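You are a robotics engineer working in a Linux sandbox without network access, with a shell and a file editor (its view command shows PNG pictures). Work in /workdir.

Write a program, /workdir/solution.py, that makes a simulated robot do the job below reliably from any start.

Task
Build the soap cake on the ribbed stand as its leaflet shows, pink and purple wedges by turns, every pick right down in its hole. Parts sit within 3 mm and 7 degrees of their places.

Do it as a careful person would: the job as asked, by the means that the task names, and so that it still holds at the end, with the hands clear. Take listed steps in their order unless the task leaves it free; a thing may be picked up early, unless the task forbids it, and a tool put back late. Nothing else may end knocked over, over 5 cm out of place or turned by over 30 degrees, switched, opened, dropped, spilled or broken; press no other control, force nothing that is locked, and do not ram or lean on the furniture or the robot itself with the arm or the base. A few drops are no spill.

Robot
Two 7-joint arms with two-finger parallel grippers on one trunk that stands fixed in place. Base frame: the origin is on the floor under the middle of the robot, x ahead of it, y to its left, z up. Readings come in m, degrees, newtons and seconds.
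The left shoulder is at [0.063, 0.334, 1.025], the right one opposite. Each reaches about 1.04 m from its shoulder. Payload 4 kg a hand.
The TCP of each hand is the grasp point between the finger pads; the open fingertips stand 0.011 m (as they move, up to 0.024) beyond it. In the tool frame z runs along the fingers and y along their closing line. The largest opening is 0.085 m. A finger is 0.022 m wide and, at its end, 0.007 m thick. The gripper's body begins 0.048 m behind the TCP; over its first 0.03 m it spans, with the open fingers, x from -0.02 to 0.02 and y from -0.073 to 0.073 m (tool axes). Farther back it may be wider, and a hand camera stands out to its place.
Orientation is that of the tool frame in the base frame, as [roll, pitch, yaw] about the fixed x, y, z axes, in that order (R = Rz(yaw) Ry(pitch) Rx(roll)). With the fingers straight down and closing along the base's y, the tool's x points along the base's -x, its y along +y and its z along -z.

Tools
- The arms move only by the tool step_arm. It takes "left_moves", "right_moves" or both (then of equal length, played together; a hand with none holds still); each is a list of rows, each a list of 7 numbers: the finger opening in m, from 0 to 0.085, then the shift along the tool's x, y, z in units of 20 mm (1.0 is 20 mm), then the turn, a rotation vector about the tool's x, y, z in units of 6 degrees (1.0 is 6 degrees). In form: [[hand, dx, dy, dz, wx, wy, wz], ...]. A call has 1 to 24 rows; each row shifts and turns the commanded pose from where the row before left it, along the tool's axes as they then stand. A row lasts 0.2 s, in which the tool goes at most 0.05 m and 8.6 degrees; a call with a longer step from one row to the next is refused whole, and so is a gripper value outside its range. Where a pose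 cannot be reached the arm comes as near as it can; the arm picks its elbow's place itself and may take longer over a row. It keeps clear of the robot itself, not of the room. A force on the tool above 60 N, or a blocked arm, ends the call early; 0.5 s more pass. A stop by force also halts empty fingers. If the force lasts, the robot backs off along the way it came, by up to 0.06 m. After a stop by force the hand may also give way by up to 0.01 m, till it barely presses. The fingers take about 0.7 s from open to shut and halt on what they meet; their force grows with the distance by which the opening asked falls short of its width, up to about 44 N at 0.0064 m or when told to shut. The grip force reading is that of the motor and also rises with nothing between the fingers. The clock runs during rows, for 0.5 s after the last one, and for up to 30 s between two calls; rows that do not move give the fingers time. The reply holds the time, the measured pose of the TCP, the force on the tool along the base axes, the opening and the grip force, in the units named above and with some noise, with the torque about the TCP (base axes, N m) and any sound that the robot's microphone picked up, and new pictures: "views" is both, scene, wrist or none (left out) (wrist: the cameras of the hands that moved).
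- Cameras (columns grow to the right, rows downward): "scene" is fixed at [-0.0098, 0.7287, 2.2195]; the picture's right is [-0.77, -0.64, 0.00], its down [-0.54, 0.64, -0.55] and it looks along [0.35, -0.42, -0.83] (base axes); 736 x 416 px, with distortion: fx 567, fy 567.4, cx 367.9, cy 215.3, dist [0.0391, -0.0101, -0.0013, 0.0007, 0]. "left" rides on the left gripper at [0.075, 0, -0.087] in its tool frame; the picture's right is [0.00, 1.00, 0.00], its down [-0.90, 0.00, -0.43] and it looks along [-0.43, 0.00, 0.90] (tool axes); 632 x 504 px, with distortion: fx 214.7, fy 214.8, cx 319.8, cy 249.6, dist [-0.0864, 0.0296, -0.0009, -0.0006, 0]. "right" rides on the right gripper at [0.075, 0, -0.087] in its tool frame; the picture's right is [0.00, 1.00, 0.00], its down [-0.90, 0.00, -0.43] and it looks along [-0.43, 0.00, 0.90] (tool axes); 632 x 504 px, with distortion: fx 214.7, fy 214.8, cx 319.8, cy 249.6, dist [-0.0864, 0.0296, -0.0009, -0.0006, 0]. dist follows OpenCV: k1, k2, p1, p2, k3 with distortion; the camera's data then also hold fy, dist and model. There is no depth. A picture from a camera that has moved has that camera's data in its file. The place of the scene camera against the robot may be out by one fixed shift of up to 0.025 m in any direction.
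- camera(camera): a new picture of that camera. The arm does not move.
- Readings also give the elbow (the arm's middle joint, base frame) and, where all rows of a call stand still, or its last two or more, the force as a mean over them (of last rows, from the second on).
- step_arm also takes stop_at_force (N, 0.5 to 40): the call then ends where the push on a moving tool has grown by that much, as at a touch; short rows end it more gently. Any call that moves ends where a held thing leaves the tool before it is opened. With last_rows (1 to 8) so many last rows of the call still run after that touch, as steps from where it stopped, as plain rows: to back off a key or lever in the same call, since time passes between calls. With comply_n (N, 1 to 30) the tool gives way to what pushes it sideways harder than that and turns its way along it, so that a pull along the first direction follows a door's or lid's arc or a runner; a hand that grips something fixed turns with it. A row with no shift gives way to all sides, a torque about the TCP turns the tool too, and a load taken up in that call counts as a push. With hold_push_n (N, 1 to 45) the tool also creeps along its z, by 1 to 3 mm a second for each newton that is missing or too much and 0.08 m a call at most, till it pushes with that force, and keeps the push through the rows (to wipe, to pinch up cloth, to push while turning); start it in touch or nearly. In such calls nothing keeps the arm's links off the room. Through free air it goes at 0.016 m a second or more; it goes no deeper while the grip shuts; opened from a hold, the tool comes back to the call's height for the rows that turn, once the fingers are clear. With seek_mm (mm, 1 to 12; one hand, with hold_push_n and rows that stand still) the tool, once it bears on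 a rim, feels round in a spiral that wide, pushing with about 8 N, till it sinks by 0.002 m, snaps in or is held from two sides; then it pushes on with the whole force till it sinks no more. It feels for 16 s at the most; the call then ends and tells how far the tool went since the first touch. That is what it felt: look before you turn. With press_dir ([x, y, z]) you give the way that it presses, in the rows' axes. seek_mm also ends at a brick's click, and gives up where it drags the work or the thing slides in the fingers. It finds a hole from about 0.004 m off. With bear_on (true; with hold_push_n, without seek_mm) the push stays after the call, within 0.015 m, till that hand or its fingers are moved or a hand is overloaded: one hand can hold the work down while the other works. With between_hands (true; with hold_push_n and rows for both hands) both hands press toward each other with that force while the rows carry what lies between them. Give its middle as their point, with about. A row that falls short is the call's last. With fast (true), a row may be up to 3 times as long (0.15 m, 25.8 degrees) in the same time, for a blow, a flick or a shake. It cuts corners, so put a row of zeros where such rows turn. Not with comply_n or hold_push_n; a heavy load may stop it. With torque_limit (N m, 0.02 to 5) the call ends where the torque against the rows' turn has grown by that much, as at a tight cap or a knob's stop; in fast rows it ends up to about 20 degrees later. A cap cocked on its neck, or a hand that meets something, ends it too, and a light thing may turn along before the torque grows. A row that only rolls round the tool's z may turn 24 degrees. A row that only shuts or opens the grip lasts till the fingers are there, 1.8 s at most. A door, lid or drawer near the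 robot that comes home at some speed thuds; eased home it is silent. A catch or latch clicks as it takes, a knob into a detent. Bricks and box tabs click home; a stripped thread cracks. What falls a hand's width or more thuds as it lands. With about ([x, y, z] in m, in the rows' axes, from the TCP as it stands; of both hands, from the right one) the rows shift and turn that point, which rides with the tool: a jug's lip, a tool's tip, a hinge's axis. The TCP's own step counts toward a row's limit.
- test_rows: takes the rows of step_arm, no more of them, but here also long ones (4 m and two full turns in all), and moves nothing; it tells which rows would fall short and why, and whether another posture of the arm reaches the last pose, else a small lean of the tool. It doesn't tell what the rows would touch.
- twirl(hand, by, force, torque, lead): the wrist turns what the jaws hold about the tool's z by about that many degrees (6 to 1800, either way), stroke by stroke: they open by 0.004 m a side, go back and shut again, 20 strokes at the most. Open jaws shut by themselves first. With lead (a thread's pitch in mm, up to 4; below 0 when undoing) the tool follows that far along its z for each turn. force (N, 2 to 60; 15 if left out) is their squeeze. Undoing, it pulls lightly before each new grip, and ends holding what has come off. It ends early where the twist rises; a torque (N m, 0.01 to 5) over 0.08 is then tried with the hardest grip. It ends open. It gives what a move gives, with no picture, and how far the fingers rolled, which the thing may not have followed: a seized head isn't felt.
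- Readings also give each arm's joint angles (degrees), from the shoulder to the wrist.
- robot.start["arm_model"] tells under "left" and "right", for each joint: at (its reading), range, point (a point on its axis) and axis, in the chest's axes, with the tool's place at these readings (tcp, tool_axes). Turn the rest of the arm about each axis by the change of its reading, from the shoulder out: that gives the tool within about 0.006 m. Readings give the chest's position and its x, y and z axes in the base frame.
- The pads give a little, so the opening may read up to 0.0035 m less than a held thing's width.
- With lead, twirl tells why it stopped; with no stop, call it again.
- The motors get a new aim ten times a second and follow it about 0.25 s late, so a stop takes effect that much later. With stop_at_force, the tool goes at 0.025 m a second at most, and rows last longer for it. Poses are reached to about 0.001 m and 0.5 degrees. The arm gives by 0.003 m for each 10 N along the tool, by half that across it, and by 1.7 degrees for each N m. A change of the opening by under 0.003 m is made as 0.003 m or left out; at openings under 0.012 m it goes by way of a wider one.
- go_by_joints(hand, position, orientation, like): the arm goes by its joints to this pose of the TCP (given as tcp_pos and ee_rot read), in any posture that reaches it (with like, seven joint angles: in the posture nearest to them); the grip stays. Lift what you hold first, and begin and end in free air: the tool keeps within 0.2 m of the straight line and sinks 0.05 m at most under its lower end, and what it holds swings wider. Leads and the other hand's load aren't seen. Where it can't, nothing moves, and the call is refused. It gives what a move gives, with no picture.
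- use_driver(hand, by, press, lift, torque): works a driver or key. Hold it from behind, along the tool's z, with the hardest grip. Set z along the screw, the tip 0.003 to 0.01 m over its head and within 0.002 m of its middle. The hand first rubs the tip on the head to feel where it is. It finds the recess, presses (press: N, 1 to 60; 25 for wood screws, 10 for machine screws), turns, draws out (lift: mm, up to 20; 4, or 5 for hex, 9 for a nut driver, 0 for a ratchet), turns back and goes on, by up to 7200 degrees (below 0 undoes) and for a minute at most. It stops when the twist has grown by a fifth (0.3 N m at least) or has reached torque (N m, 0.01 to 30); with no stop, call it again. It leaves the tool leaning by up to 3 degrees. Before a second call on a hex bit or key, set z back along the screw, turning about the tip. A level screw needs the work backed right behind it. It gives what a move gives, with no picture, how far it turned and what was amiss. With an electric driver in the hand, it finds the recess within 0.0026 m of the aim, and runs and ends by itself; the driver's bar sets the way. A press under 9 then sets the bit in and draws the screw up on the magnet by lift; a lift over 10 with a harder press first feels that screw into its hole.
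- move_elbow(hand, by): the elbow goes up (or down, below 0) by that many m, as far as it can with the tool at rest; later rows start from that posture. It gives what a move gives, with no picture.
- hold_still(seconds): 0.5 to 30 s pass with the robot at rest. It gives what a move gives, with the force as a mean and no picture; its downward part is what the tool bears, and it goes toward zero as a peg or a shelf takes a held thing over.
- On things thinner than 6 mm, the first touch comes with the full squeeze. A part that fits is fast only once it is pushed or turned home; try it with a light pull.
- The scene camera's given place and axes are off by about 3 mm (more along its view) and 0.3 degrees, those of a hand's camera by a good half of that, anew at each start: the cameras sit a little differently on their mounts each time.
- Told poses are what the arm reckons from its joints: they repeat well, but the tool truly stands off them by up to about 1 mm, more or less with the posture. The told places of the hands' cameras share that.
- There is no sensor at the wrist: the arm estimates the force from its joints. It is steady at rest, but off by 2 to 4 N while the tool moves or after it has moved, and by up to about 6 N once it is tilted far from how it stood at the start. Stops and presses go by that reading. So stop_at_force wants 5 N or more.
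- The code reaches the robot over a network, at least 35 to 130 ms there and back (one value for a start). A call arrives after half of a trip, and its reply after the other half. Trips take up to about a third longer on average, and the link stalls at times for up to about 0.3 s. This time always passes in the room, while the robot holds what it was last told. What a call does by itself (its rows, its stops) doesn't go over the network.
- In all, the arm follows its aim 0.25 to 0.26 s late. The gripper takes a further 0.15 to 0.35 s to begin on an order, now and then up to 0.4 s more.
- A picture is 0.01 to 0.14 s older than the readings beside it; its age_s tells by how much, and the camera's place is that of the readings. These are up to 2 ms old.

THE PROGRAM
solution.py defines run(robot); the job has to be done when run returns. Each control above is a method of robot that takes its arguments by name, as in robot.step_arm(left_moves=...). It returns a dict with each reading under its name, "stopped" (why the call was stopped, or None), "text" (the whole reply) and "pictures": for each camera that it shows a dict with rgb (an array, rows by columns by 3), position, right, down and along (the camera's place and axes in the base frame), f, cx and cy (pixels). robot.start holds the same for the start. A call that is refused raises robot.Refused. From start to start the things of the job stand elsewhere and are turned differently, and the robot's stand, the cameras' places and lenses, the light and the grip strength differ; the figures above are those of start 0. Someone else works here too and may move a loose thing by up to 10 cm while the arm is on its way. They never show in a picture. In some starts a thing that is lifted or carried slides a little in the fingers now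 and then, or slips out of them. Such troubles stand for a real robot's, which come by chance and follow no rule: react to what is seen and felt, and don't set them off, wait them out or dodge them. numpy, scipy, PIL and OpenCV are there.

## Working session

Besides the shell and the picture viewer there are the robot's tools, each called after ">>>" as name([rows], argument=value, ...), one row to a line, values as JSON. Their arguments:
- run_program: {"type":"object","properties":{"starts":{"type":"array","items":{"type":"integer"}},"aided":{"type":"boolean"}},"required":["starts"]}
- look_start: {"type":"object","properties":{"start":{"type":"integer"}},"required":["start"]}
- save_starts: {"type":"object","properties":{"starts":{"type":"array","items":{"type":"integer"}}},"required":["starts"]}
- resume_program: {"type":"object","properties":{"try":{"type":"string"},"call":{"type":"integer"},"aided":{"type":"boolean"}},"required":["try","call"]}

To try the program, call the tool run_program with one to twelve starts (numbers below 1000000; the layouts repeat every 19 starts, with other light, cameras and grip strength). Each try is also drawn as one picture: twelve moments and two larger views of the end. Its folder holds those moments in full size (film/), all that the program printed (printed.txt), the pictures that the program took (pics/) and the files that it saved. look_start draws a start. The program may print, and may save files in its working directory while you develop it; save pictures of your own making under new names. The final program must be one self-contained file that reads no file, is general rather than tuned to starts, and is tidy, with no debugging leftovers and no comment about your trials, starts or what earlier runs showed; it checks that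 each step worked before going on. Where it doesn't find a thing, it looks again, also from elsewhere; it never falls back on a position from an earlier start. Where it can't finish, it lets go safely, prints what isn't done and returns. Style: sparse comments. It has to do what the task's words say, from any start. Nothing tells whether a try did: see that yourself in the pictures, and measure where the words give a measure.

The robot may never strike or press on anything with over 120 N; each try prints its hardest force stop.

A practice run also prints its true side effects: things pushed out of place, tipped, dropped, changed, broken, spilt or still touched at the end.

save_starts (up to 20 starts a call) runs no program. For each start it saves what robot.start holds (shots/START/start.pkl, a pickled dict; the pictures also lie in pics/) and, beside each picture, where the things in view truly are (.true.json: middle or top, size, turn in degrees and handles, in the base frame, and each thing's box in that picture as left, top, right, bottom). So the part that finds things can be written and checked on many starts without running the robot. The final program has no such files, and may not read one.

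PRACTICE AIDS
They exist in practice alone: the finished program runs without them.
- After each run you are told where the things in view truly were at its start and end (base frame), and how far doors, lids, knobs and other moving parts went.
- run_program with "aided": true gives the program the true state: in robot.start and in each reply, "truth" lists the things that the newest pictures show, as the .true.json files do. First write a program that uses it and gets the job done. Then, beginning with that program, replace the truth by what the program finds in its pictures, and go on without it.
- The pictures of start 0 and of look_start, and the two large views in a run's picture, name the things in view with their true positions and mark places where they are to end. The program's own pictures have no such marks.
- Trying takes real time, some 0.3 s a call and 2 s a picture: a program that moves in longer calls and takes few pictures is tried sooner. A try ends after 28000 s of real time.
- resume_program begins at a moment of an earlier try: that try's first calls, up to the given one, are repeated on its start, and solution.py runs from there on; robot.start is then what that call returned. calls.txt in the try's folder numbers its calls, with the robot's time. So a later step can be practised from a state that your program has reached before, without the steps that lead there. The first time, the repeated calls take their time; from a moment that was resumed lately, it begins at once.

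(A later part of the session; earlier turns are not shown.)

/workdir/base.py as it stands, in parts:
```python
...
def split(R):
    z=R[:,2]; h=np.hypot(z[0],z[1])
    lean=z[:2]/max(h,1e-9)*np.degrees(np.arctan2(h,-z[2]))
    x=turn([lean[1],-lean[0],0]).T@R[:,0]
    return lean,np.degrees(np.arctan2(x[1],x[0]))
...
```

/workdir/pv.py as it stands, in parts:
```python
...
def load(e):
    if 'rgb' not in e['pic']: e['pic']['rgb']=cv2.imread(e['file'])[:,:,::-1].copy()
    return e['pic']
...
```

>>> resume_program(try="021_start72", call=724, aided=true)

```text
start 72: the program ran to its end; ended at 1340 s after 11 calls; force stops 0; side effects: none; picture: runs/026_start72/film.png
truly, at the start (base frame, m): pink soap wedge middle [0.547, 0.097, 0.762], turned -2.0 degrees; cream soap peony middle [0.65, 0.156, 0.761], turned -90.0 degrees; pink soap wedge middle [0.533, 0.172, 0.762], turned 101.0 degrees; cream soap peony middle [0.887, 0.208, 0.755], turned -49.0 degrees; pink soap wedge middle [0.547, 0.247, 0.762], turned 3.0 degrees; cream soap peony middle [0.711, 0.353, 0.755], turned 114.0 degrees; pink soap wedge middle [0.532, 0.337, 0.762], turned 171.0 degrees; cream soap peony middle [0.716, 0.222, 0.761], turned 120.0 degrees; purple soap wedge middle [0.526, -0.067, 0.762], turned 5.0 degrees; red soap peony middle [0.651, -0.13, 0.761], turned -94.0 degrees; purple soap wedge middle [0.567, -0.153, 0.762], turned -89.0 degrees; red soap peony middle [0.826, -0.153, 0.755], turned -126.0 degrees; purple soap wedge middle [0.544, -0.252, 0.762], turned -90.0 degrees; red soap peony middle [0.653, -0.336, 0.755], turned -123.0 degrees; purple soap wedge middle [0.562, -0.324, 0.762], turned 102.0 degrees; red soap peony middle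 [0.746, -0.249, 0.753], turned -87.0 degrees
truly, at the end (base frame, m): cream soap peony middle [0.692, 0.072, 0.818], turned 49.0 degrees; pink soap wedge middle [0.635, 0.015, 0.792], turned -180.0 degrees; pink soap wedge middle [0.691, 0.07, 0.792], turned 90.0 degrees; purple soap wedge middle [0.731, 0.054, 0.792], turned 45.0 degrees; purple soap wedge middle [0.652, 0.054, 0.792], turned 135.0 degrees; red soap peony middle [0.651, 0.055, 0.818], turned -90.0 degrees; tall round soap middle [0.691, 0.016, 0.807], turned -27.0 degrees; fluted green soap middle [0.692, 0.016, 0.848], turned -179.0 degrees; big yellow soap peony middle [0.692, 0.016, 0.866], turned -26.0 degrees; sage soap middle [0.595, 0.415, 0.75], turned 5.0 degrees; brown mailer right front ear middle [0.546, 0.585, 0.741], turned to -0.0 degrees (shut 90.0, open 0.0); brown mailer right inner wall middle [0.63, 0.514, 0.741], turned to 0.0 degrees (shut 90.0, open 0.0); brown mailer right wall top middle [0.63, 0.545, 0.741], turned to 0.0 degrees (shut 90.0, open 0.0); brown mailer right outer wall middle [0.63, 0.578, 0.741], turned to -0.0 degrees (shut 90.0, open 0.0); ribbed cake stand middle [0.69, 0.015, 0.757], turned -90.0 degrees; flower drying board middle [0.679, -0.199, 0.749], turned -95.0 degrees
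truly, parts that move: brown mailer right front ear turns from 90 (shut) to 0 (open) degrees: -0 at the start, -0 to -0 on the way, -0 at the end; brown mailer right inner wall turns from 90 (shut) to 0 (open) degrees: 0 at the start, 0 to 0 on the way, 0 at the end; brown mailer right wall top turns from 90 (shut) to 0 (open) degrees: 0 at the start, 0 to 0 on the way, 0 at the end; brown mailer right outer wall turns from 90 (shut) to 0 (open) degrees: -0 at the start, -0 to -0 on the way, -0 at the end
<frozen runpy>:88: UserWarning: Gimbal lock detected. Setting third angle to zero since it is not possible to uniquely determine all angles.
[-109.  -90.   -1.] 16 []
[135. -90. 115.] 14 [('tall round soap', [0.691, 0.016, 0.807], 0, [0.77, 0.845]), 'ribbed c']
[-37. -90. -74.] 13 [('tall round soap', [0.691, 0.016, 0.807], 0, [0.77, 0.845]), 'ribbed c', 'flower d']
[134. -90. 115.] 13 [('tall round soap', [0.691, 0.016, 0.807], 0, [0.77, 0.845]), 'ribbed c', 'flower d']
[-44. -90. -66.] 12 [('tall round soap', [0.691, 0.016, 0.807], 0, [0.77, 0.845]), 'ribbed c', 'flower d', ('sage soap', [0.595, 0.415, 0.75], 0, [0.74, 0.76])]
[-36. -90. -74.] 12 [('tall round soap', [0.691, 0.016, 0.807], 0, [0.77, 0.845]), 'ribbed c', ('sage soap', [0.595, 0.415, 0.75], 0, [0.74, 0.76]), 'brown ma']
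[-42. -90. -69.] 12 [('tall round soap', [0.691, 0.016, 0.807], 0, [0.77, 0.845]), ('fluted green soap', [0.692, 0.016, 0.848], 0, [0.833, 0.863]), ('sage soap', [0.595, 0.415, 0.75], 0, [0.74, 0.76]), 'brown ma']
[124. -90. 126.] 12 [('tall round soap', [0.691, 0.016, 0.807], 0, [0.77, 0.845]), ('fluted green soap', [0.692, 0.016, 0.848], 0, [0.833, 0.863]), ('big yellow soap peony', [0.692, 0.016, 0.866], 0, [0.851, 0.881]), ('sage soap', [0.595, 0.415, 0.75], 0, [0.74, 0.76])]
[126. -90. 124.] 12 [('tall round soap', [0.691, 0.016, 0.807], 0, [0.77, 0.845]), ('fluted green soap', [0.692, 0.016, 0.848], 0, [0.833, 0.863]), ('big yellow soap peony', [0.692, 0.016, 0.866], 0, [0.851, 0.881]), ('sage soap', [0.595, 0.415, 0.75], 0, [0.74, 0.76])]
[140. -90. 109.] 12 [('tall round soap', [0.691, 0.016, 0.807], 0, [0.77, 0.845]), ('fluted green soap', [0.692, 0.016, 0.848], 0, [0.833, 0.863]), ('big yellow soap peony', [0.692, 0.016, 0.866], 0, [0.851, 0.881]), ('sage soap', [0.595, 0.415, 0.75], 0, [0.74, 0.76])]
```

```bash
cd /workdir && cp solution.py /tmp/look_only.py && cp /tmp/final_c.py solution.py && md5sum solution.py
```

```text
25a12270bfda698133fe464e01208ab6  solution.py
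```

>>> run_program(starts=[106])

```text
start 106: the program ran to its end; ended at 1163 s after 640 calls; force stops 0; side effects: none; picture: runs/027_start106/film.png
truly, at the start (base frame, m): pink soap wedge middle [0.538, 0.195, 0.762], turned 98.0 degrees; cream soap peony middle [0.663, 0.456, 0.755], turned 155.0 degrees; pink soap wedge middle [0.551, 0.272, 0.762], turned 178.0 degrees; cream soap peony middle [0.639, 0.335, 0.761], turned -20.0 degrees; pink soap wedge middle [0.547, 0.347, 0.762], turned 3.0 degrees; cream soap peony middle [0.743, 0.428, 0.753], turned 37.0 degrees; pink soap wedge middle [0.556, 0.444, 0.763], turned 179.0 degrees; cream soap peony middle [0.774, 0.323, 0.755], turned 16.0 degrees; purple soap wedge middle [0.542, 0.04, 0.762], turned 6.0 degrees; red soap peony middle [0.78, -0.196, 0.755], turned -137.0 degrees; purple soap wedge middle [0.54, -0.042, 0.762], turned 179.0 degrees; red soap peony middle [0.633, -0.089, 0.761], turned -19.0 degrees; purple soap wedge middle [0.547, -0.117, 0.762], turned 3.0 degrees; red soap peony middle [0.82, -0.024, 0.755], turned 40.0 degrees; purple soap wedge middle [0.529, -0.208, 0.762], turned -172.0 degrees; red soap peony middle [0.788, -0.123, 0.755], turned 71.0 degrees
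truly, at the end (base frame, m): pink soap wedge middle [0.635, 0.115, 0.792], turned 179.0 degrees; cream soap peony middle [0.634, 0.115, 0.818], turned -27.0 degrees; pink soap wedge middle [0.746, 0.114, 0.792], turned 0.0 degrees; cream soap peony middle [0.691, 0.172, 0.818], turned 89.0 degrees; cream soap peony middle [0.749, 0.113, 0.818], turned -47.0 degrees; pink soap wedge middle [0.69, 0.169, 0.792], turned 90.0 degrees; cream soap peony middle [0.692, 0.058, 0.818], turned 10.0 degrees; purple soap wedge middle [0.652, 0.153, 0.792], turned 135.0 degrees; purple soap wedge middle [0.731, 0.154, 0.792], turned 45.0 degrees; red soap peony middle [0.732, 0.155, 0.818], turned 31.0 degrees; purple soap wedge middle [0.652, 0.076, 0.792], turned -134.0 degrees; red soap peony middle [0.65, 0.155, 0.818], turned 116.0 degrees; tall round soap middle [0.69, 0.114, 0.807], turned 179.0 degrees; big yellow soap peony middle [0.691, 0.114, 0.866], turned -129.0 degrees; short mold wall middle [0.55, -0.499, 0.76], turned -90.0 degrees; sage soap middle [0.595, 0.515, 0.75], turned 5.0 degrees
The cake is built.
```

```bash
cd /workdir && cat runs/027_start106/printed.txt; cmp runs/027_start106/solution.py solution.py && echo same; for d in runs/021_start*; do echo "== $d: $(tr '\n' ';' < $d/printed.txt)"; done; ls runs/027_start106/film | tail -3
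```

```text
The cake is built.
same
== runs/021_start59: The cake is built.;
== runs/021_start63: the pink wedge slipped out of the left hand;The cake is built.;
== runs/021_start64: the tall round soap is not where it was;The cake is built.;
== runs/021_start67: The cake is built.;
== runs/021_start70: the tall round soap slipped out of the left hand;The cake is built.;
== runs/021_start72: the tall round soap is not where it was;The cake is built.;
== runs/021_start74: The cake is built.;
== runs/021_start77: The cake is built.;
== runs/021_start80: the fingers met something on their way to the cream peony;The cake is built.;
== runs/021_start99: the fingers met something on their way to the cream peony;the fingers met something on their way to the cream peony;the red peony slipped out of the right hand;The cake is built.;
09_864s.png
10_1011s.png
11_1163s.png
```

View /workdir/runs/027_start106/film.png

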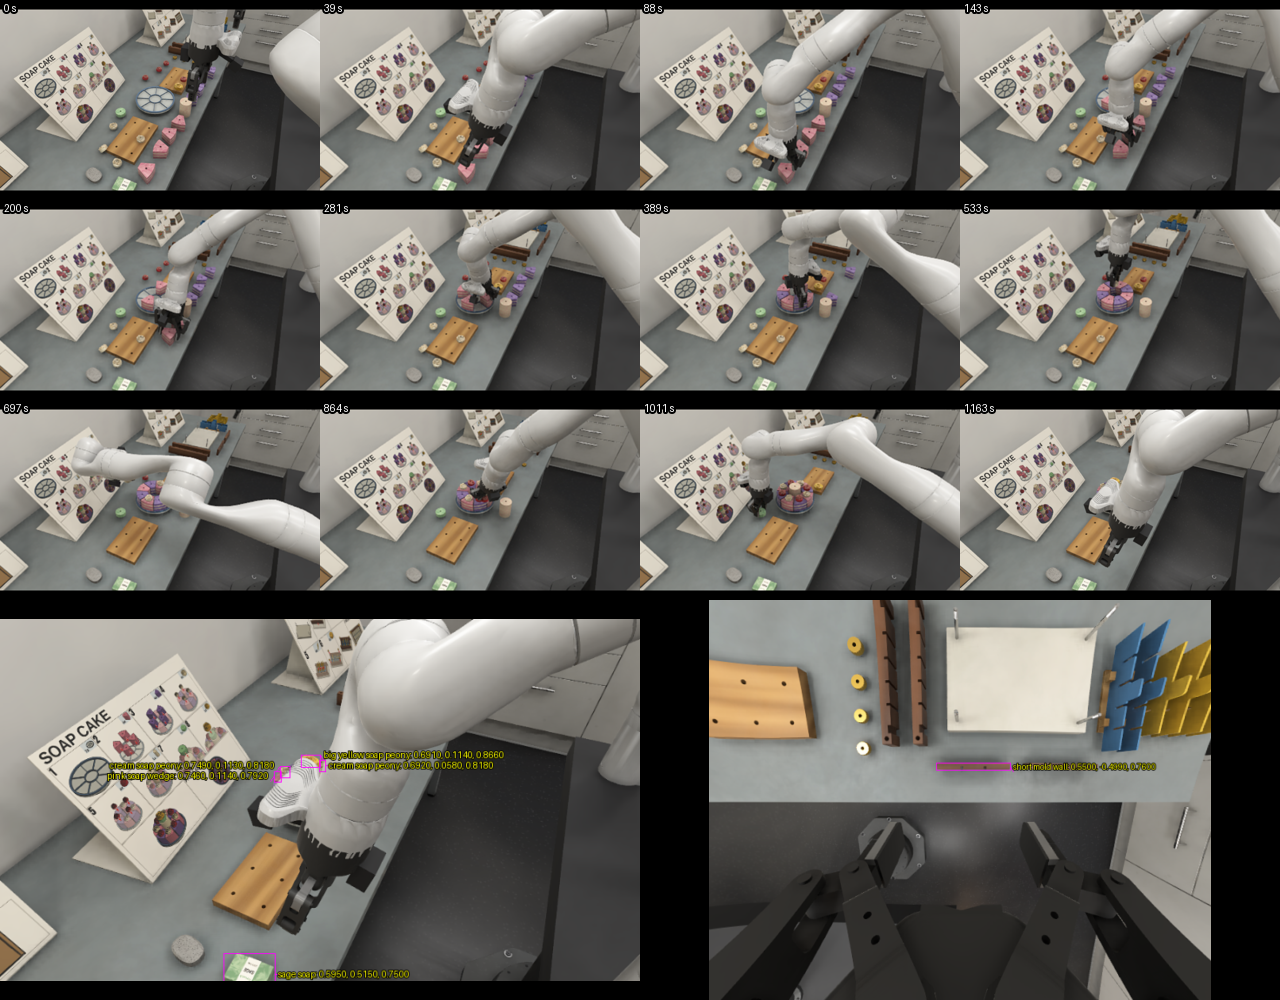

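```bash
cd /workdir && python3 - <<'E'
import glob,json,cv2,numpy as np
fs=sorted(glob.glob('runs/027_start106/pics/*_[lr]*.png'),key=lambda f:int(f.split('/')[-1].split('_')[0]))[-16:]
c=np.array([0.691,0.114,0.82]);out=[]
for f in fs:
    j=json.load(open(f[:-3]+'json'));R=np.array([j['right'],j['down'],j['along']]);p=np.array(j['position']);q=R@(c-p)
    if q[2]>0: out.append((np.linalg.norm(q)*(1+np.hypot(q[0],q[1])/q[2]),f,j,q))
ims=[]
for _,f,j,q in sorted(out,key=lambda o:o[0])[:3]:
    u=np.array([j['cx'],j['cy']])+j['f']*q[:2]/q[2];h=int(0.125*j['f']/q[2])
    ims.append(cv2.resize(cv2.getRectSubPix(cv2.imread(f),(2*h,2*h),tuple(map(float,u))),(400,400),interpolation=cv2.INTER_CUBIC));print(f)
cv2.imwrite('v/a.png',np.hstack(ims))
E
md5sum solution.py
```

```text
runs/027_start106/pics/656_left.png
runs/027_start106/pics/663_left.png
runs/027_start106/pics/676_left.png
25a12270bfda698133fe464e01208ab6  solution.py
```

View /workdir/v/a.png

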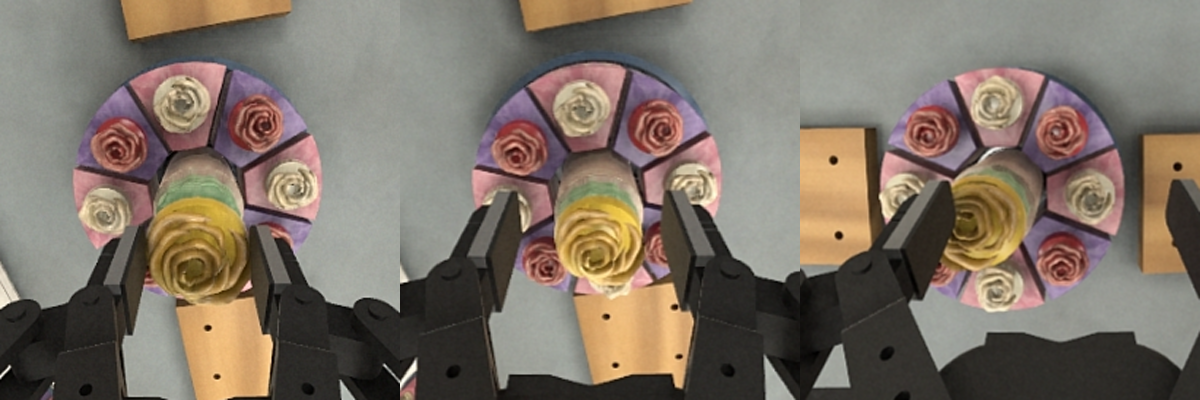

